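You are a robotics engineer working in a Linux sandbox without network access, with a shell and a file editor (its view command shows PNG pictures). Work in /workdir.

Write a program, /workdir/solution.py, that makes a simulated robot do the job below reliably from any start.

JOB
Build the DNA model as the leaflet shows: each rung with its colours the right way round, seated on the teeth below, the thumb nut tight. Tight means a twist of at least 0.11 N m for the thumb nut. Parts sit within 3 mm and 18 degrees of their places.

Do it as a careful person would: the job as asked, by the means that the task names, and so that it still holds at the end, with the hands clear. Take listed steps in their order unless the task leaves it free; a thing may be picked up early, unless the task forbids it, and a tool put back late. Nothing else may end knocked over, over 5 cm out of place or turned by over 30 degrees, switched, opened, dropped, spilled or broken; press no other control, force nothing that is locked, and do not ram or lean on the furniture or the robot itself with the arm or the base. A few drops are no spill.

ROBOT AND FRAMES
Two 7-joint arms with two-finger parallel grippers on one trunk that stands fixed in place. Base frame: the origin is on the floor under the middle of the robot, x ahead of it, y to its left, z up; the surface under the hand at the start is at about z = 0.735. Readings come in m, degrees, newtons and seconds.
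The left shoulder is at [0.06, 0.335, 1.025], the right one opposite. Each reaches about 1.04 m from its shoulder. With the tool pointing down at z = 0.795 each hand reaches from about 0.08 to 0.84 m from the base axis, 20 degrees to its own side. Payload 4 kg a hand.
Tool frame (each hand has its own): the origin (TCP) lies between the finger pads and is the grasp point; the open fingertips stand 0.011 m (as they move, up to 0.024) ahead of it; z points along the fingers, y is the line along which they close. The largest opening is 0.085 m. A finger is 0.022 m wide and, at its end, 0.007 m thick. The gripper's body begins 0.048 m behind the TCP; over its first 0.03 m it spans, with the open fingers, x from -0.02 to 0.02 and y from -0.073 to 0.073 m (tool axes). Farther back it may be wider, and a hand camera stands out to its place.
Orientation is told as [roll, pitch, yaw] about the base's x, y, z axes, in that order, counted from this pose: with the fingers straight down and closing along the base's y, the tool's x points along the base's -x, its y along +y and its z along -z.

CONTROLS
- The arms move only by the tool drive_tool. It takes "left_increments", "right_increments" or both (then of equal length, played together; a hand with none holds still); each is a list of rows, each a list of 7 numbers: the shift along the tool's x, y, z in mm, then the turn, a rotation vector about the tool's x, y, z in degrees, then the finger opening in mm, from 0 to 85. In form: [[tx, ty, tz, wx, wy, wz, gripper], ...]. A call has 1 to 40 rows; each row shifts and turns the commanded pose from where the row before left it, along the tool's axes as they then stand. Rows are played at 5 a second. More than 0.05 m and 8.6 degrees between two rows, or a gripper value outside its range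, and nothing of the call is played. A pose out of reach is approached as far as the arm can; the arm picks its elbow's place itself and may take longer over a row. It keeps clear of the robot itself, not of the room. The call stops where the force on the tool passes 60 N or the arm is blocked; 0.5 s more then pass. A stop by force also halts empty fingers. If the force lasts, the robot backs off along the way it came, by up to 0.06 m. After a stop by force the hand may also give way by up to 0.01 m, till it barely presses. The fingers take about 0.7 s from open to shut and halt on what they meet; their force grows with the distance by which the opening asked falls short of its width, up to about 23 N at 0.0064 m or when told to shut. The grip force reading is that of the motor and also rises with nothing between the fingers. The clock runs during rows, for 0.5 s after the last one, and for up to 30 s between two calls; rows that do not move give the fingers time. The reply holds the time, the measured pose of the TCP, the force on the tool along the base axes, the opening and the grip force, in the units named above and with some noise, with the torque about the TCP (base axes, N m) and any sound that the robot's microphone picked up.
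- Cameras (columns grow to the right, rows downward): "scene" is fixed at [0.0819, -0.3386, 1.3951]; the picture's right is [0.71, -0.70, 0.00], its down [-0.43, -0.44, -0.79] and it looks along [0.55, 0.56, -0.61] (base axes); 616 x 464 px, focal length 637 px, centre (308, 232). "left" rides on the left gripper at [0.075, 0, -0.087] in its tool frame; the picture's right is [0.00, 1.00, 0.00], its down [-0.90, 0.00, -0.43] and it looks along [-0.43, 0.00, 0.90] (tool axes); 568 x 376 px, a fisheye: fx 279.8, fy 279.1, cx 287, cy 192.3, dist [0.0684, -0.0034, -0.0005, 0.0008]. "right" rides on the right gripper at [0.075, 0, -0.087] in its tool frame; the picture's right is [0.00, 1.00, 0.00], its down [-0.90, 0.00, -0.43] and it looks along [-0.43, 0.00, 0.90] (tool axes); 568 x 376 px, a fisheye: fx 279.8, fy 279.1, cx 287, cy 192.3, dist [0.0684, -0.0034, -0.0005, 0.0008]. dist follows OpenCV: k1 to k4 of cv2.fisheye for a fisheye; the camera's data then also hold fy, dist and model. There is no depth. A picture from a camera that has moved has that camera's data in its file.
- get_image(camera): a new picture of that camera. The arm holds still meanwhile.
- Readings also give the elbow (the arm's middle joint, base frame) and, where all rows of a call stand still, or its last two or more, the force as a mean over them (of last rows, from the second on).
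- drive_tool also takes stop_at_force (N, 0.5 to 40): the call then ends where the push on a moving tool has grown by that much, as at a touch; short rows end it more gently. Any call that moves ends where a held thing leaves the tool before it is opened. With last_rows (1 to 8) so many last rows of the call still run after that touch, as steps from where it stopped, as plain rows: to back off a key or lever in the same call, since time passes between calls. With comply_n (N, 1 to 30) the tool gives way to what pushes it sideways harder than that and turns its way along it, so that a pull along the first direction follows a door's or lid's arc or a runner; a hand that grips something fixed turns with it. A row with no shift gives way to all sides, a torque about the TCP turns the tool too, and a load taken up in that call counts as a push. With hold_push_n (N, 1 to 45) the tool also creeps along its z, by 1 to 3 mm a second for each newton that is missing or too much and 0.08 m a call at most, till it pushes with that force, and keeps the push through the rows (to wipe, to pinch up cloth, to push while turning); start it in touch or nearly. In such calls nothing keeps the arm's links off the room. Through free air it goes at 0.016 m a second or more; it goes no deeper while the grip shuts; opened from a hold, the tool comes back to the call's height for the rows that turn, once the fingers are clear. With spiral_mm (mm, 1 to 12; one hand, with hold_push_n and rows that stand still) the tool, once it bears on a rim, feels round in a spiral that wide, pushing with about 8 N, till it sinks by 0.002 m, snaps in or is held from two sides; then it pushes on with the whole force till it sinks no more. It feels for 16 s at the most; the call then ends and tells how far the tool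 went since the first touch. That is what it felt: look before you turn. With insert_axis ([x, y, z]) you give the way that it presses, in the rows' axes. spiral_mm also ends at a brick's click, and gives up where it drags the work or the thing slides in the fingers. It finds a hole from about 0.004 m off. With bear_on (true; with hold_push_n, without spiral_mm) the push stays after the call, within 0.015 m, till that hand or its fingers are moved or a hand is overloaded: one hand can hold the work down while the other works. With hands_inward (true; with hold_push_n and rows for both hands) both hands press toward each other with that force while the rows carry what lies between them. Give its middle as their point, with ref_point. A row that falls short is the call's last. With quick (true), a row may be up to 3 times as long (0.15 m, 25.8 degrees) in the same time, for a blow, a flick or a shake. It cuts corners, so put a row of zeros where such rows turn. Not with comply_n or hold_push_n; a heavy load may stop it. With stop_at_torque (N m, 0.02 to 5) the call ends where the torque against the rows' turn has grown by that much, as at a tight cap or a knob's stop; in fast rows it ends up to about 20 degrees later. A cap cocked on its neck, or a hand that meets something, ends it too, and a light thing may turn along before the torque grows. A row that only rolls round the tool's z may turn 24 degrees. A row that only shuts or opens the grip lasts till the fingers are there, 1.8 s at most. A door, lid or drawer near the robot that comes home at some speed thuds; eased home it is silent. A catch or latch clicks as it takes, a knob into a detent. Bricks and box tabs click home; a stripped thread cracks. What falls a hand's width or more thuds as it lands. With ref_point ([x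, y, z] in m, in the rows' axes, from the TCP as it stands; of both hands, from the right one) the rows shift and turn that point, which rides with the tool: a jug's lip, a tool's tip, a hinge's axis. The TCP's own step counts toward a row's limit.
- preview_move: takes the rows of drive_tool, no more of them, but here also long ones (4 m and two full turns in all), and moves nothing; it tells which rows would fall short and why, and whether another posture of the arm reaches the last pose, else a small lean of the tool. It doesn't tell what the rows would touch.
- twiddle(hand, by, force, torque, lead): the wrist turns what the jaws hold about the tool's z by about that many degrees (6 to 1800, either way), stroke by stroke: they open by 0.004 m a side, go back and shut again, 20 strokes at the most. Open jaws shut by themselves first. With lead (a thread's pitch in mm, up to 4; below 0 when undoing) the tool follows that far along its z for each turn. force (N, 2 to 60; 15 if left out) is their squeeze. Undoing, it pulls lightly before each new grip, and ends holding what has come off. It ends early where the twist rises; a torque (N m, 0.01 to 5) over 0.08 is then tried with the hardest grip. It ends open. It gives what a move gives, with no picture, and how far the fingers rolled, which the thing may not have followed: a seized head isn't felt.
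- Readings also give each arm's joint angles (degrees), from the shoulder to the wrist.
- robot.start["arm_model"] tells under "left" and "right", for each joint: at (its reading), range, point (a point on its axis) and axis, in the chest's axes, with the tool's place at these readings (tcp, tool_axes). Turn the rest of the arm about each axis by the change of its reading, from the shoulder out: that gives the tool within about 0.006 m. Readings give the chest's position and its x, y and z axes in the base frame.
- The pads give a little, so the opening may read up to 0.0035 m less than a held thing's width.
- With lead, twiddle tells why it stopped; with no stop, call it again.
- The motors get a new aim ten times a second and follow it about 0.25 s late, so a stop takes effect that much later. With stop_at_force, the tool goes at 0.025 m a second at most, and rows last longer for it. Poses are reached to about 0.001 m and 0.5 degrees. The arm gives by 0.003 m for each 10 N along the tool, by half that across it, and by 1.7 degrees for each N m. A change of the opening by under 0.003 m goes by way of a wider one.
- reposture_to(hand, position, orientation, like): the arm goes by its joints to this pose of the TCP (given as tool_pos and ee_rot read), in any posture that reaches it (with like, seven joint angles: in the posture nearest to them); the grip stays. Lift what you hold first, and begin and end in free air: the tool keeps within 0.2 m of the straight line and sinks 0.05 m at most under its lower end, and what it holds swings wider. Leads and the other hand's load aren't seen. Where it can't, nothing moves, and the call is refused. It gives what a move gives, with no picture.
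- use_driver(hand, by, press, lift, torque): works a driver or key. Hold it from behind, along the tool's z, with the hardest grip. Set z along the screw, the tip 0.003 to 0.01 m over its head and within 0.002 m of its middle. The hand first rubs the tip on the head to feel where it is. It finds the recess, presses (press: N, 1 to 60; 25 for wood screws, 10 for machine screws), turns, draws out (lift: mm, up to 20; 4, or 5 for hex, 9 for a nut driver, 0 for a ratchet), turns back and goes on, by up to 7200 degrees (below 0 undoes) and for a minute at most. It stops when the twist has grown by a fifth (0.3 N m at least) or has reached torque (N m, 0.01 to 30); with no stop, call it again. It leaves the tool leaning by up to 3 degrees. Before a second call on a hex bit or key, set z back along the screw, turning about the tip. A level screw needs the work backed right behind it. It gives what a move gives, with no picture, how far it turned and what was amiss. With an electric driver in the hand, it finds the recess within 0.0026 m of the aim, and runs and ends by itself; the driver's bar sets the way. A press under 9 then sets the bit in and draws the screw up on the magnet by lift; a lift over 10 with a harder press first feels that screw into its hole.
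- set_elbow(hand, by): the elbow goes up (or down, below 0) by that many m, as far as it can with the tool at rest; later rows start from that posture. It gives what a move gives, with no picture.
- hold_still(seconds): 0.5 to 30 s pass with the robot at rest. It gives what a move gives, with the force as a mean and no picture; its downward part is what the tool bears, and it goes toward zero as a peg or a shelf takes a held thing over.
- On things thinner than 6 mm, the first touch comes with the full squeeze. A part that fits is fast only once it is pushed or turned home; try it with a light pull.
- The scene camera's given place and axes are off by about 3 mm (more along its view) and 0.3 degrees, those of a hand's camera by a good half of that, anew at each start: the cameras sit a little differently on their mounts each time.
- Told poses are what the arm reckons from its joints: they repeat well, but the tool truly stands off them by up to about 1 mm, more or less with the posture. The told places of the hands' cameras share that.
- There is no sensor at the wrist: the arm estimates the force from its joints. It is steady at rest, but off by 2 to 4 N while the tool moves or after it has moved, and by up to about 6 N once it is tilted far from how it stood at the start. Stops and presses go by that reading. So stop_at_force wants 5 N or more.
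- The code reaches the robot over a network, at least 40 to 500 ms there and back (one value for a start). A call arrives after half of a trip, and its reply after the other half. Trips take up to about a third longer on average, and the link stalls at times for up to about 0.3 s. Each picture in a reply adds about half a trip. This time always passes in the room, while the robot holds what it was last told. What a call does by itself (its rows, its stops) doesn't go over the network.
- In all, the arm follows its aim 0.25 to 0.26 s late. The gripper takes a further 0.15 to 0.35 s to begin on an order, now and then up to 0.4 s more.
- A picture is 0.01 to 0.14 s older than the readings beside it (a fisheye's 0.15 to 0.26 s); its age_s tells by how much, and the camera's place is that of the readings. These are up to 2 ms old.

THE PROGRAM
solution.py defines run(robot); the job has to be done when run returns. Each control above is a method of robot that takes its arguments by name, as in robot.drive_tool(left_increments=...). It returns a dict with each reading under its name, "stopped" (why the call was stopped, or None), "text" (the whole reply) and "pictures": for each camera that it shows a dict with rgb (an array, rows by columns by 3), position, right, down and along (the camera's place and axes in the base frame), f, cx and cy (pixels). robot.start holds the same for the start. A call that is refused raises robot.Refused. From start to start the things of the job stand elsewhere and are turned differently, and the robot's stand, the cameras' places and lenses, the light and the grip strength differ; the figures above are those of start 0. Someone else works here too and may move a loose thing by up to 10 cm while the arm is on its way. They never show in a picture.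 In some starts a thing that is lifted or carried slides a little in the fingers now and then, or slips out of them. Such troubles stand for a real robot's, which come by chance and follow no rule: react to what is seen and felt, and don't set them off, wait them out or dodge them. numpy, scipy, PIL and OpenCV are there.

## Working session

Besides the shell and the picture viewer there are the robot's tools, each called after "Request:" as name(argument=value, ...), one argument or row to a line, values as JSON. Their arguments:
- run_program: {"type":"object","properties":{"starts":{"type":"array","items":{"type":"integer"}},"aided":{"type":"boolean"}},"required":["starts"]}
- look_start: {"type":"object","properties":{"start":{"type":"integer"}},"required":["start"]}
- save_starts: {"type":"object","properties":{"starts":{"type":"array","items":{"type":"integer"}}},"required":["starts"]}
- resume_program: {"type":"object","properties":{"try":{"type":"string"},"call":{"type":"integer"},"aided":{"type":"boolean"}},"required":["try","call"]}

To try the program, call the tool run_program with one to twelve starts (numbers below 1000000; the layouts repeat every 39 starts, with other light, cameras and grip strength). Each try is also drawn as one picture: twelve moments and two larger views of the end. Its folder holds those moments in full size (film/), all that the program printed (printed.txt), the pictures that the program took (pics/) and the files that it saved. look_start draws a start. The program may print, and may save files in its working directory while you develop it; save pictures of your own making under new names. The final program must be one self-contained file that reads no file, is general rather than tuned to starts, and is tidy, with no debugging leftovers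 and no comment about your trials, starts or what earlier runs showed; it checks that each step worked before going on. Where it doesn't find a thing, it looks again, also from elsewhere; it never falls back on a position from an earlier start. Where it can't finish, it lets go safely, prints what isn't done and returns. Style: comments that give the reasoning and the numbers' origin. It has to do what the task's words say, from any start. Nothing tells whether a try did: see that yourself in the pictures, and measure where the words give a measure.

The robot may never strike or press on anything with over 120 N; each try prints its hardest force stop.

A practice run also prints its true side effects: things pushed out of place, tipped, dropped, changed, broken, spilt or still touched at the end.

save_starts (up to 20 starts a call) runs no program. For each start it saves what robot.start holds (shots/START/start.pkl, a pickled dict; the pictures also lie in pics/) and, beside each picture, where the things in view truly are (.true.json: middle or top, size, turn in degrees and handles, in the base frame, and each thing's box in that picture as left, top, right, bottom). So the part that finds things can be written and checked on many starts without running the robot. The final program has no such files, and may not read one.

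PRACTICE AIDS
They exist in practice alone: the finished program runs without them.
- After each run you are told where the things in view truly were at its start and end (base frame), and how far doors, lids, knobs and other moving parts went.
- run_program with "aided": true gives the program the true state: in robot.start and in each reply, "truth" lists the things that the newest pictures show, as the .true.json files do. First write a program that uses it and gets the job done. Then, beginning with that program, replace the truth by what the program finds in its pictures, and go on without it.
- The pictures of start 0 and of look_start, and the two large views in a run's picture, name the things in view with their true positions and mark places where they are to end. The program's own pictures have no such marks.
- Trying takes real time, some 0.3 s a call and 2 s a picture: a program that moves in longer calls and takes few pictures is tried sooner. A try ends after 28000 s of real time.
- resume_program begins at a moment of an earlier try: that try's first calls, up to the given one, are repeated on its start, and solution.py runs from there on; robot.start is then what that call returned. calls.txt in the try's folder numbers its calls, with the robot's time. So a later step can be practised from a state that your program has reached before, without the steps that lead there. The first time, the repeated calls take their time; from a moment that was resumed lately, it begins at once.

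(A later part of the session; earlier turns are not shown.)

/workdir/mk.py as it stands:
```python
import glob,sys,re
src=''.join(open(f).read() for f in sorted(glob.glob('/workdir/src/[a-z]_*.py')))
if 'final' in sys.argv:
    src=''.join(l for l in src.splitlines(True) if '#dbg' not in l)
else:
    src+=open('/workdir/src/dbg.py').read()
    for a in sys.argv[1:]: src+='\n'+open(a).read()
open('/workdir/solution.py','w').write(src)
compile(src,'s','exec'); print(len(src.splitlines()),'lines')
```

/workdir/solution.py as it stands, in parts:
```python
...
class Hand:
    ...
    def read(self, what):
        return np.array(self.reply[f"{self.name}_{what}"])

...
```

View /workdir/runs/029_start328/film.png

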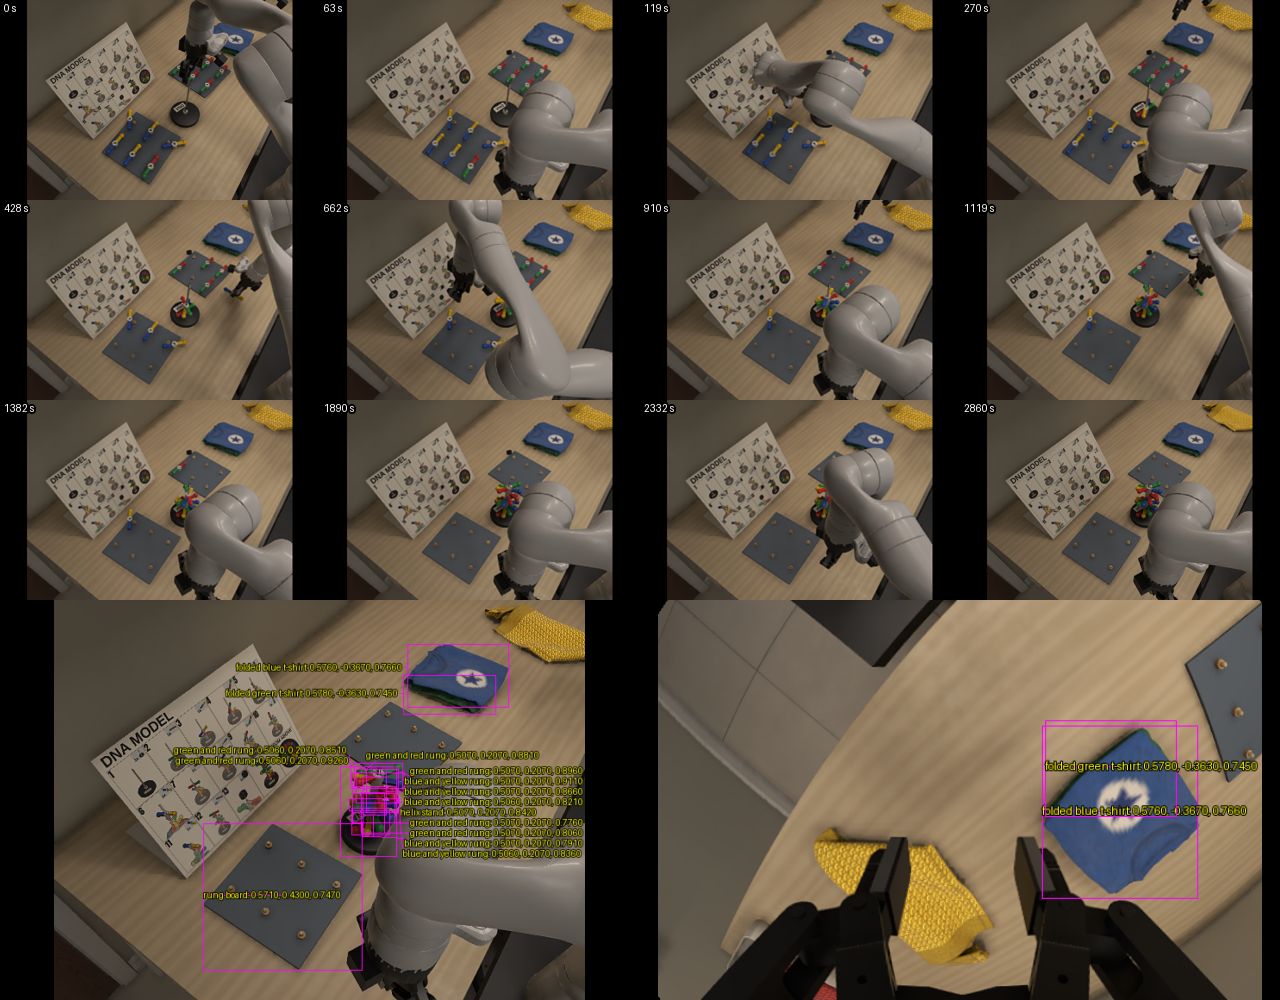

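```bash
cd /workdir && for s in 320 350 337 333 325 318 327; do echo == $s; grep -E " (nut|stroke|base merit|hold base) " runs/029_start$s/log.txt | tail -12 | sed -E "s/\('green[^)]*\), //" | cut -c1-200; done
```

```text
== 320
2248.6 stroke 1 True [688.1, 142.6, 961.9, -179.8, -0.1, 29.2] 0.0296 [-3.1  1.1  1.9] 0.09 -52.2 [-4.6, 1.1, 20.7]
2256.6 nut 230 [690.0, 142.7, 942.8, -0.0, -0.0, -0.0] 0.88 gap 0.6 [('helix', [0.689, 0.142, 0.842], -23.0), ('thumb', [0.689, 0.142, 0.943], -84.0)]
2268.2 stroke 2 True [690.0, 143.4, 963.6, -179.7, 0.0, 28.3] 0.0296 [-4.3  0.8 -0.3] -0.01 -50.7 [-4.9, -1.3, 20.5]
2275.7 nut 232 [690.1, 142.7, 943.1, -0.0, -0.0, -0.0] 0.88 gap 0.7 [('helix', [0.689, 0.142, 0.842], -23.0), ('thumb', [0.689, 0.142, 0.943], -84.0)]
2287.0 stroke 10 False [689.8, 143.0, 962.7, 180.0, 0.1, 30.3] 0.0296 [-4.3  2.   0.1] 0.05 -52.6 [-4.1, 1.6, 20.3]
2292.7 stroke 21 False [688.8, 142.8, 963.9, 179.9, -0.2, 19.2] 0.0292 [-1.9  1.7  0.5] -0.31 -41.9 [-4.9, 1.6, 20.2]
2299.3 stroke 5 True [689.5, 142.9, 962.3, -179.9, -0.2, 25.5] 0.0296 [-3.5  0.6  3.1] -0.05 -47.6 [-5.3, 1.1, 20.2]
2307.0 nut 234 [690.4, 142.9, 943.6, 0.0, -0.0, -0.0] 0.91 gap 0.9 [('helix', [0.689, 0.143, 0.842], -23.0), ('thumb', [0.689, 0.143, 0.943], -84.0)]
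2318.6 stroke 6 True [691.0, 143.4, 963.9, -179.8, 0.1, 24.2] 0.0292 [-4.   1.  -0.1] -0.01 -45.8 [-3.8, 1.3, 21.1]
2326.0 nut 236 [690.3, 142.9, 943.1, -0.0, -0.0, -0.0] 0.9 gap 0.7 [('helix', [0.689, 0.143, 0.842], -23.0), ('thumb', [0.689, 0.143, 0.943], -85.0)]
2337.6 stroke 3 True [690.2, 143.5, 963.7, -179.6, -0.2, 26.7] 0.0296 [-3.9  3.2  0.9] -0.02 -48.5 [-4.4, 1.1, 19.9]
2345.3 nut 238 [691.0, 143.1, 942.6, -0.0, -0.0, -0.0] 0.93 gap 0.5 [('helix', [0.689, 0.143, 0.842], -23.0), ('thumb', [0.689, 0.143, 0.943], -86.0)]
== 350
1823.2 nut 180 [572.9, 85.1, 943.9, 0.0, -0.0, 0.0] 0.83 gap 1.5 [('helix', [0.572, 0.086, 0.842], -68.0), ('thumb', [0.572, 0.086, 0.944], 32.0)]
1838.1 stroke 140 False [572.2, 84.7, 964.2, 179.6, 0.2, -100.2] 0.0297 [-2.2  2.3  2.4] -0.06 48.0 [1.9, -2.5, 20.3]
1850.6 stroke 140 False [572.4, 86.1, 962.2, 179.8, 0.1, -99.9] 0.03 [-5.   3.5 -1.7] -0.09 47.6 [2.3, -2.5, 19.8]
1863.4 stroke 140 False [572.1, 84.6, 963.0, 179.9, 0.3, -100.2] 0.0291 [-6.3  3.4 -0.8] -0.27 48.3 [2.6, -1.8, 19.2]
1875.4 stroke 92 False [573.3, 84.0, 962.8, -179.9, 0.1, -51.9] 0.0291 [ 1.9  1.2 -1. ] -0.25 5.0 [1.7, -2.8, 19.5]
1884.1 stroke 18 False [572.2, 85.7, 962.8, -179.9, 0.1, 21.9] 0.0291 [ 0.8  1.1 -1.1] -0.21 -61.1 [1.9, -3.6, 19.3]
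1891.6 stroke 3 True [572.6, 85.5, 962.3, -179.7, 0.1, 28.3] 0.0291 [ 2.1 -0.2  0. ] 0.1 -66.1 [2.1, -3.0, 18.8]
1900.3 nut 182 [573.2, 85.2, 942.5, 0.0, -0.0, -0.0] 0.82 gap 0.3 [('helix', [0.572, 0.086, 0.842], -68.0), ('thumb', [0.572, 0.086, 0.943], -139.0)]
1913.0 stroke 2 True [572.1, 85.5, 962.4, 179.9, 0.2, 28.3] 0.0291 [1.3 1.  0.4] 0.04 -66.0 [1.3, -3.5, 20.3]
1921.5 nut 184 [573.2, 85.1, 942.6, 0.0, -0.0, -0.0] 0.87 gap 0.5 [('helix', [0.572, 0.086, 0.842], -68.0), ('thumb', [0.572, 0.086, 0.943], -138.0)]
1934.7 stroke 1 True [572.7, 85.8, 963.8, -179.8, 0.2, 29.2] 0.0297 [-0.4  0.4 -1.8] 0.14 -66.8 [1.1, -3.1, 21.0]
1943.2 nut 186 [573.2, 85.1, 942.7, 0.0, -0.0, -0.0] 0.87 gap 0.6 [('helix', [0.572, 0.086, 0.842], -68.0), ('thumb', [0.572, 0.086, 0.943], -141.0)]
== 337
1548.2 stroke 106 False [440.8, 85.0, 959.5, 179.9, 0.0, -96.2] 0.0294 [0.1 0.4 0.6] 0.18 33.8 [-4.6, -4.7, 19.4]
1560.9 stroke 132 False [440.8, 84.6, 962.0, 179.8, -0.1, -121.5] 0.0294 [ 0.  -0.8 -0.1] 0.13 55.5 [-3.4, -3.9, 19.7]
1569.8 stroke 34 False [441.6, 84.2, 961.9, 180.0, 0.0, -23.7] 0.0301 [ 0.8 -1.9 -1.1] 0.13 -26.9 [-3.9, -4.8, 19.1]
1576.8 stroke 50 False [440.4, 84.8, 960.9, 179.8, 0.1, -40.1] 0.0301 [ 0.7 -1.9  0. ] -0.13 -12.2 [-4.9, -4.1, 18.4]
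1583.3 nut 170 [440.6, 84.4, 941.9, 0.0, -0.0, 0.0] 0.85 gap 0.6 [('helix', [0.441, 0.085, 0.842], 40.0), ('thumb', [0.441, 0.085, 0.943], 168.0)]
1593.9 stroke 9 False [440.2, 84.3, 962.3, -179.7, -0.2, 0.7] 0.0291 [ 0.1  0.3 -0.8] -0.12 -47.9 [-4.7, -3.5, 21.0]
1600.3 stroke 1 True [440.6, 84.6, 961.9, -179.9, 0.0, 0.3] 0.0291 [-1.5 -1.1  0. ] 0.37 -46.9 [-4.1, -3.5, 19.4]
1607.5 nut 172 [440.6, 84.6, 941.4, 0.0, -0.0, 0.0] 0.84 gap 0.3 [('helix', [0.441, 0.085, 0.842], 40.0), ('thumb', [0.441, 0.085, 0.943], 164.0)]
1617.8 stroke 1 True [440.6, 84.5, 962.6, -179.9, -0.2, -0.0] 0.0291 [-1.9 -0.9 -0.2] 0.35 -46.4 [-4.3, -3.1, 18.9]
1625.0 nut 174 [440.4, 84.5, 941.5, -0.0, -0.0, -0.0] 0.88 gap 0.2 [('helix', [0.44, 0.085, 0.842], 40.0), ('thumb', [0.44, 0.085, 0.943], 164.0)]
1637.6 stroke 1 True [440.6, 85.2, 962.4, -179.9, 0.1, 0.1] 0.0291 [ 2.2 -0.7 -0.7] 0.05 -45.8 [-5.1, -4.2, 19.0]
1645.1 nut 176 [440.5, 84.8, 941.3, -0.0, 0.0, -0.0] 0.9 gap 0.2 [('helix', [0.44, 0.085, 0.842], 40.0), ('thumb', [0.44, 0.085, 0.943], 164.0)]
== 333
2009.8 stroke 124 False [459.6, 261.5, 962.8, 179.9, 0.2, -83.9] 0.0292 [ 0.   2.5 -0.4] 0.03 47.7 [-1.2, -4.9, 19.9]
2017.8 stroke 17 False [459.8, 261.5, 963.0, 180.0, -0.1, 23.4] 0.0292 [ 1.4 -0.7  0.3] -0.18 -45.0 [-1.0, -4.0, 20.1]
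2022.7 stroke 8 False [460.0, 261.4, 962.5, -179.9, 0.3, 31.8] 0.03 [1.3 0.1 0.2] -0.14 -51.9 [-0.5, -3.7, 19.7]
2028.7 stroke 2 True [459.7, 261.3, 962.5, 180.0, 0.1, 29.6] 0.0292 [ 1.   1.5 -0.8] 0.66 -49.6 [-0.5, -3.7, 19.5]
2035.8 nut 217 [460.0, 261.4, 942.7, -0.0, 0.0, -0.0] 0.92 gap 0.0 [('helix', [0.458, 0.263, 0.842], 156.0), ('thumb', [0.458, 0.263, 0.943], -42.0)]
2045.6 stroke 8 False [459.9, 261.7, 962.6, 179.9, 0.0, 31.9] 0.0288 [0.8 1.6 0.3] -0.23 -51.6 [-1.5, -3.9, 19.4]
2051.5 stroke 1 True [459.6, 261.6, 962.9, 179.8, -0.3, 30.2] 0.0292 [ 2.6 -0.3  0. ] 0.51 -49.9 [-1.5, -3.9, 19.2]
2058.8 nut 219 [459.7, 261.7, 942.0, 0.0, -0.0, 0.0] 0.94 gap -0.4 [('helix', [0.458, 0.263, 0.842], 156.0), ('thumb', [0.458, 0.263, 0.943], -42.0)]
2069.4 stroke 1 True [459.3, 261.3, 962.8, -179.9, -0.1, 30.3] 0.0292 [-1.7 -0.4 -0.5] 0.54 -50.1 [-1.2, -3.8, 20.0]
2076.6 nut 221 [459.8, 261.6, 942.5, -0.0, 0.0, 0.0] 0.9 gap -0.0 [('helix', [0.458, 0.263, 0.842], 156.0), ('thumb', [0.458, 0.263, 0.943], -42.0)]
2087.2 stroke 3 True [460.7, 262.1, 962.7, 179.8, -0.1, 29.2] 0.0292 [ 0.   0.5 -0.6] 0.81 -47.2 [-4.1, -3.9, 19.9]
2094.3 nut 223 [459.8, 261.6, 942.5, -0.0, 0.0, 0.0] 0.91 gap -0.1 [('helix', [0.458, 0.263, 0.842], 156.0), ('thumb', [0.458, 0.263, 0.943], -43.0)]
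== 325
2477.8 stroke 140 False [521.2, 79.3, 962.7, 180.0, -0.2, -130.3] 0.0297 [-4.5  6.3 -0.2] 0.12 69.3 [-1.1, -3.1, 19.9]
2488.5 stroke 40 False [521.9, 80.1, 962.5, -179.9, 0.2, -29.6] 0.03 [0.  2.3 0.5] 0.12 -19.3 [-2.8, -3.3, 20.7]
2495.9 nut 236 [522.4, 79.4, 943.6, 0.0, -0.0, 0.0] 0.95 gap 0.7 [('helix', [0.523, 0.08, 0.842], -119.0), ('thumb', [0.523, 0.08, 0.943], 32.0)]
2512.2 stroke 140 False [521.0, 79.8, 963.9, 179.6, 0.1, -130.1] 0.0297 [-1.  -0.3  0.4] 0.3 69.8 [-2.6, -3.5, 21.9]
2523.3 stroke 63 False [522.6, 79.2, 962.8, 179.8, 0.2, -53.0] 0.03 [0.4 0.7 0.2] 0.16 1.7 [-2.5, -3.2, 20.6]
2529.9 stroke 9 False [522.7, 80.5, 962.8, -179.9, 0.1, 0.6] 0.03 [ 1.1  0.7 -0.3] 0.04 -45.2 [-2.7, -3.2, 20.0]
2537.1 stroke 2 True [521.9, 80.3, 962.9, -179.8, -0.1, -1.7] 0.0291 [0.1 1.2 0.5] 0.34 -42.8 [-2.2, -3.5, 20.7]
2545.5 nut 238 [522.6, 79.5, 943.1, -0.0, -0.0, 0.0] 0.91 gap 0.2 [('helix', [0.523, 0.08, 0.842], -119.0), ('thumb', [0.523, 0.08, 0.943], 166.0)]
2557.9 stroke 1 True [522.4, 80.3, 963.6, 180.0, 0.1, 0.3] 0.0291 [-1.7  1.7  1.7] 0.51 -44.1 [-1.9, -2.5, 20.2]
2566.0 nut 240 [522.9, 79.2, 943.3, -0.0, -0.0, -0.0] 0.84 gap 0.5 [('helix', [0.523, 0.08, 0.842], -119.0), ('thumb', [0.523, 0.08, 0.943], 164.0)]
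2578.7 stroke 0 True [523.7, 79.6, 964.3, -179.6, 0.2, 0.5] 0.0291 [ 0.2 -0.8 -0.6] 0.43 -43.9 [-3.4, -2.0, 21.4]
2586.7 nut 242 [522.7, 79.2, 943.2, -0.0, -0.0, -0.0] 0.88 gap 0.3 [('helix', [0.523, 0.08, 0.842], -119.0), ('thumb', [0.523, 0.08, 0.943], 164.0)]
== 318
1790.0 nut 189 [622.3, 95.3, 944.3, 0.0, -0.0, -0.0] 0.93 gap 1.8 [('helix', [0.621, 0.095, 0.842], -171.0), ('thumb', [0.621, 0.095, 0.944], 42.0)]
1805.0 stroke 140 False [621.3, 93.6, 964.5, -179.9, 0.2, -100.0] 0.03 [0.4 1.9 4.1] -0.11 55.4 [-2.5, 1.6, 19.4]
1817.0 stroke 140 False [621.4, 94.7, 964.1, -179.9, 0.0, -100.2] 0.0291 [-4.7  0.1  3.8] -0.19 55.4 [-2.4, 1.6, 19.2]
1829.4 stroke 140 False [621.3, 94.8, 962.2, -179.9, -0.2, -100.3] 0.0297 [-2.5 -1.7 -1.2] -0.14 55.4 [-2.9, 2.6, 18.9]
1840.3 stroke 42 False [623.4, 95.4, 961.8, -179.8, 0.1, -1.6] 0.0297 [-1.6  1.  -0.2] -0.22 -35.7 [-2.7, 2.9, 19.2]
1846.5 stroke 10 False [622.4, 95.9, 962.7, 180.0, 0.0, 30.1] 0.0297 [ 0.5  0.3 -1.3] -0.06 -64.2 [-3.0, 2.9, 19.0]
1853.4 stroke 8 True [622.1, 95.7, 962.3, 180.0, -0.2, 22.4] 0.0297 [ 1.2 -0.1 -0.5] 0.28 -56.7 [-2.9, 2.6, 19.4]
1860.9 nut 191 [622.3, 95.2, 942.5, 0.0, -0.0, -0.0] 0.96 gap 0.6 [('helix', [0.621, 0.095, 0.842], -171.0), ('thumb', [0.621, 0.095, 0.943], -60.0)]
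1872.3 stroke 1 True [622.8, 95.8, 963.3, 179.9, -0.5, 30.4] 0.03 [-0.9  1.2 -1.7] 0.25 -64.0 [-2.7, 2.6, 19.3]
1879.9 nut 193 [622.0, 95.1, 942.8, 0.0, 0.0, -0.0] 0.93 gap 1.4 [('helix', [0.621, 0.095, 0.842], -171.0), ('thumb', [0.621, 0.095, 0.943], -60.0)]
1891.3 stroke 0 True [621.9, 95.6, 962.4, 179.8, -0.4, 30.3] 0.03 [0.7 2.1 0.5] 0.2 -63.6 [-2.6, 2.8, 19.3]
1899.0 nut 195 [622.9, 95.5, 943.3, 0.0, 0.0, 0.0] 0.94 gap 1.4 [('helix', [0.622, 0.095, 0.842], -172.0), ('thumb', [0.622, 0.095, 0.943], -60.0)]
== 327
1527.0 stroke 140 False [500.1, 143.3, 964.5, -179.8, -0.2, -130.3] 0.0301 [-6.  -6.3 -1. ] 0.1 67.7 [-0.4, -2.7, 20.1]
1534.7 nut 176 [504.1, 146.0, 944.5, -0.0, 0.0, -0.0] 0.88 gap 1.9 [('helix', [0.504, 0.147, 0.842], -112.0), ('thumb', [0.504, 0.147, 0.944], 46.0)]
1547.3 stroke 140 False [502.8, 146.1, 964.4, 179.7, 0.0, -130.2] 0.0294 [-7.4  1.4 -2.5] -0.01 68.5 [-1.5, -1.7, 19.5]
1559.3 stroke 140 False [501.2, 144.4, 964.4, 180.0, -0.2, -130.3] 0.0288 [-8.8  0.2 -0.3] -0.02 68.3 [-2.0, -1.2, 19.7]
1571.8 stroke 140 False [501.5, 144.8, 962.3, 179.9, -0.2, -130.3] 0.0294 [-8.1 -0.6 -1. ] 0.06 68.3 [-2.5, -0.9, 20.1]
1581.3 stroke 41 False [505.9, 145.3, 962.0, 179.8, -0.2, -31.0] 0.0294 [-3.   1.9 -2. ] -0.05 -16.4 [-2.6, -1.6, 20.1]
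1588.2 stroke 7 True [503.6, 146.9, 963.0, -179.8, -0.1, -6.5] 0.0294 [-1.5  1.1 -1.1] 0.27 -37.1 [-2.7, -1.7, 20.1]
1595.3 nut 178 [504.0, 145.9, 943.1, -0.0, -0.0, -0.0] 0.84 gap 1.0 [('helix', [0.504, 0.147, 0.842], -112.0), ('thumb', [0.504, 0.147, 0.943], -59.0)]
1605.8 stroke 1 True [504.3, 144.1, 963.6, 179.7, -0.1, 0.1] 0.0301 [-0.3 -2.3 -1.4] 0.39 -42.1 [-2.5, -1.0, 19.9]
1612.7 nut 180 [504.8, 143.3, 941.3, -0.0, -0.0, 0.0] 0.85 gap -0.4 [('helix', [0.505, 0.144, 0.842], -115.0), ('thumb', [0.505, 0.144, 0.943], -63.0)]
1623.0 stroke 0 True [504.4, 143.5, 961.9, -179.6, 0.1, 0.5] 0.0301 [-2.5  1.6 -2. ] 0.53 -42.8 [-3.8, -1.8, 20.2]
1629.9 nut 182 [505.2, 142.7, 943.1, 0.0, -0.0, 0.0] 0.85 gap 1.0 [('helix', [0.505, 0.144, 0.842], -115.0), ('thumb', [0.505, 0.144, 0.943], -63.0)]
```

```bash
cd /workdir && rm -rf src_030 && cp -r src src_030 && python mk.py final && wc -l solution.py && awk 'length>120' solution.py | wc -l && grep -n -i -E "dbg|log\(|truth|pickle|open\(|COUNT|NOW\b|trial|start [0-9]|try [0-9]|earlier|run [0-9]" solution.py; python -m pyflakes solution.py 2>&1 | head; python - <<'E'
import ast,re,collections
src=open('solution.py').read()
t=ast.parse(src)
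names=collections.Counter(re.findall(r'[A-Za-z_][A-Za-z_0-9]*',re.sub(r'#.*','',src)))
defs=[n.name for n in ast.walk(t) if isinstance(n,(ast.FunctionDef,ast.ClassDef))]
for n in t.body:
    if isinstance(n,ast.Assign):
        defs+= [x.id for tt in n.targets for x in ast.walk(tt) if isinstance(x,ast.Name)]
    if isinstance(n,(ast.Import,ast.ImportFrom)):
        defs+=[a.asname or a.name for a in n.names]
print([d for d in defs if names[d]<2 and not d.startswith('__')])
import solution
print('ok')
E
sed -n 1,175p solution.py
```

```text
1901 lines
1901 solution.py
0
175:# A rung is a white hub on a bar with a ball at each end. Its heights count from the bar's middle.
285:    """The least gap between the hand, at any of these poses, and the obstacles; counted up to enough."""
423:            # Neighbouring points share their errors, so each counts for only a quarter.
469:        """How well each cell at that height fits each colour; near, steep views count most."""
508:def nearest_views(views, point, count):
512:    return sorted(views, key=rank)[:count]
553:                # Most rungs lie low, so height counts against a guess.
608:        # Hue varies less than light does, so it counts threefold.
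610:        return float(np.log(np.mean(np.linalg.norm(np.c_[light_off, 3 * (rest - light_off)], axis=-1))))
677:    count, labels, stats, _ = cv2.connectedComponentsWithStats(np.uint8(mask))
678:    for i in range(1, count):
716:        # Cells that the model hides in every view count as bare, but only next to it.
784:    count = max(np.linalg.norm(end.p - start.p) / shift, np.degrees(np.linalg.norm(spin)) / swing)
785:    shares = np.linspace(0, 1, int(count) + 2)[1:]
1322:# The twist that counts as tight, and the usual drift of the wrist's torque reading, in N m.
1428:        # Moving a thing first costs a round, so it counts 0.5 less; weak grips are for when no other is left.
python3.13: No module named pyflakes
[]
ok
"""Builds the DNA model: eleven rungs on the stand's rod, then the thumb nut.

The hands' cameras do all the seeing: the outline of each thing's shape is
fitted to the edges in two or more pictures, which places it to about 1 mm.

A round begins with a survey of the table. A rung is taken by its hub with the
hand leaning outward, so that the hand can follow it all the way down the rod;
there it is let go on the teeth and checked in new pictures. A part that lies
badly for that grip is first moved to free table, and a rung that lies on its
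side or back is righted by passing it to the other hand. Last, one hand holds
the stand's base down while the other runs the nut tight; a nut that proves
to be upside down is taken off again and turned over.

Whatever does not go as meant ends the round: the hands are made safe and the
next round looks afresh.
"""

from collections import namedtuple
from contextlib import suppress
from copy import copy
from functools import lru_cache
from itertools import product

import cv2
import numpy as np
from scipy.ndimage import gaussian_filter, gaussian_filter1d
from scipy.spatial import ConvexHull
from scipy.spatial.transform import Rotation

# ---------------------------------------------------------------- geometry
# Lengths are in metres and angles in degrees.

X, Y, UP = np.eye(3)


def unit(v):
    return v / (np.linalg.norm(v, axis=-1, keepdims=True) + 1e-12)


def wrap(angle, period=360.0):
    return (angle + period / 2) % period - period / 2


def turn(axis, angle):
    return Rotation.from_rotvec(np.radians(angle) * axis).as_matrix()


def bearing(v):
    return np.degrees(np.arctan2(v[1], v[0]))


def angle_between(a, b):
    return np.degrees(np.arccos(np.clip(unit(a) @ unit(b), -1, 1)))


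class Pose:
    """A frame: its origin p and its axes, the columns of R."""

    def __init__(self, p=(0, 0, 0), R=np.eye(3)):
        self.p, self.R = np.array(p, float), np.array(R, float)

    def __matmul__(self, other):
        return Pose(self.apply(other.p), self.R @ other.R)

    def apply(self, points):
        return np.asarray(points) @ self.R.T + self.p

    def inverse(self):
        return Pose(-self.p @ self.R, self.R.T)

    def shifted(self, by):
        return Pose(self.p + by, self.R)

    def at_height(self, z):
        return Pose([self.p[0], self.p[1], z], self.R)

    @property
    def heading(self):
        return bearing(self.R[:, 0])

    @property
    def tilt(self):
        return angle_between(self.R[:, 2], UP)


def level(p, heading=0.0):
    return Pose(p, turn(UP, heading))


# A model is a list of convex parts: the hull of some corners, or a ball of
# that radius round one corner. A part hides those of its own or a lower
# layer. One with no colour only hides; its own outline is not looked for.
Part = namedtuple("Part", "corners colour layer radius", defaults=(0, 0.0))


def box(x, y, z):
    return np.array(list(product(x, y, z)), float)


def disc(radius, *heights, sides=48):
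    a = np.linspace(0, 2 * np.pi, sides, endpoint=False)
    return np.vstack([np.c_[radius * np.cos(a), radius * np.sin(a), np.full(sides, z)] for z in heights])


def placed(parts, pose, **changes):
    return [part._replace(corners=pose.apply(part.corners), **changes) for part in parts]


def surface(parts, spacing=0.003):
    """Points spread over the parts' faces."""
    points = []
    for part in parts:
        corners = part.corners + part.radius * unit(box(*[np.linspace(-1, 1, 4)] * 3)) if part.radius else part.corners
        for a, b, c in corners[ConvexHull(corners, qhull_options="QJ").simplices]:
            ticks = np.linspace(0, 1, int(np.linalg.norm([b - a, c - a, c - b], axis=1).max() / spacing) + 2)
            u, v = [t.reshape(-1, 1) for t in np.meshgrid(ticks, ticks)]
            points.append(a + u * (b - a + v * (c - b)))
    points = np.vstack(points)
    return points[np.unique(np.round(points / spacing), axis=0, return_index=True)[1]]


def frame_along(direction):
    """Axes whose z is the given direction."""
    z = unit(direction)
    x = unit(np.cross(z, np.eye(3)[np.argmin(np.abs(z))]))
    return np.c_[x, np.cross(z, x), z]


def silhouette(part, eye):
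    """The part's outline from the eye: its edges' starts, ends and outward normals."""
    corners = part.corners
    ray = corners.mean(0) - eye
    axes = frame_along(ray)
    if part.radius:
        s = min(part.radius / np.linalg.norm(ray), 0.9)
        corners = eye + ray * (1 - s * s) + disc(part.radius * np.sqrt(1 - s * s), 0) @ axes.T
    local = (corners - eye) @ axes
    flat = 1000 * local[:, :2] / np.maximum(local[:, 2:], 1e-3)
    starts = corners[cv2.convexHull(flat.astype(np.float32), returnPoints=False)[:, 0]]
    ends = np.roll(starts, -1, 0)
    normals = unit(np.cross(starts - eye, ends - eye))
    return starts, ends, -normals * np.sign(normals @ ray)[:, None]


def along_edges(starts, ends, spacing):
    """Evenly spread points on a closed chain of edges, and the edge that each lies on."""
    lengths = np.linalg.norm(ends - starts, axis=1)
    total = np.cumsum(lengths)
    s = np.linspace(0, total[-1], int(np.clip(total[-1] / spacing, 12, 240)), endpoint=False)
    edge = np.searchsorted(total, s, side="right")
    share = (total[edge] - s) / lengths[edge]
    return ends[edge] + (starts - ends)[edge] * share[:, None], edge


def outline(parts, eye, pixel):
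    """Yields the unhidden outline of each coloured part: colour, points, normals."""
    cones = [silhouette(part, eye) for part in parts]
    for i, (part, (starts, ends, normals)) in enumerate(zip(parts, cones)):
        if part.colour is None:
            continue
        points, edge = along_edges(starts, ends, 3 * pixel * np.linalg.norm(starts - eye, axis=1).min())
        rays = unit(points - eye)
        free = np.ones(len(points), bool)
        for j, other in enumerate(parts):
            if j != i and other.layer >= part.layer:
                free &= (rays @ cones[j][2].T).max(1) > 1.5 * pixel
        if free.any():
            yield part.colour, points[free], normals[edge[free]]


# ---------------------------------------------------------------- the things
# The table's height is given. The kit's sizes are measured in pictures of its parts.

TABLE = 0.735
# A rung is a white hub on a bar with a ball at each end. Its heights count from the bar's middle.
```

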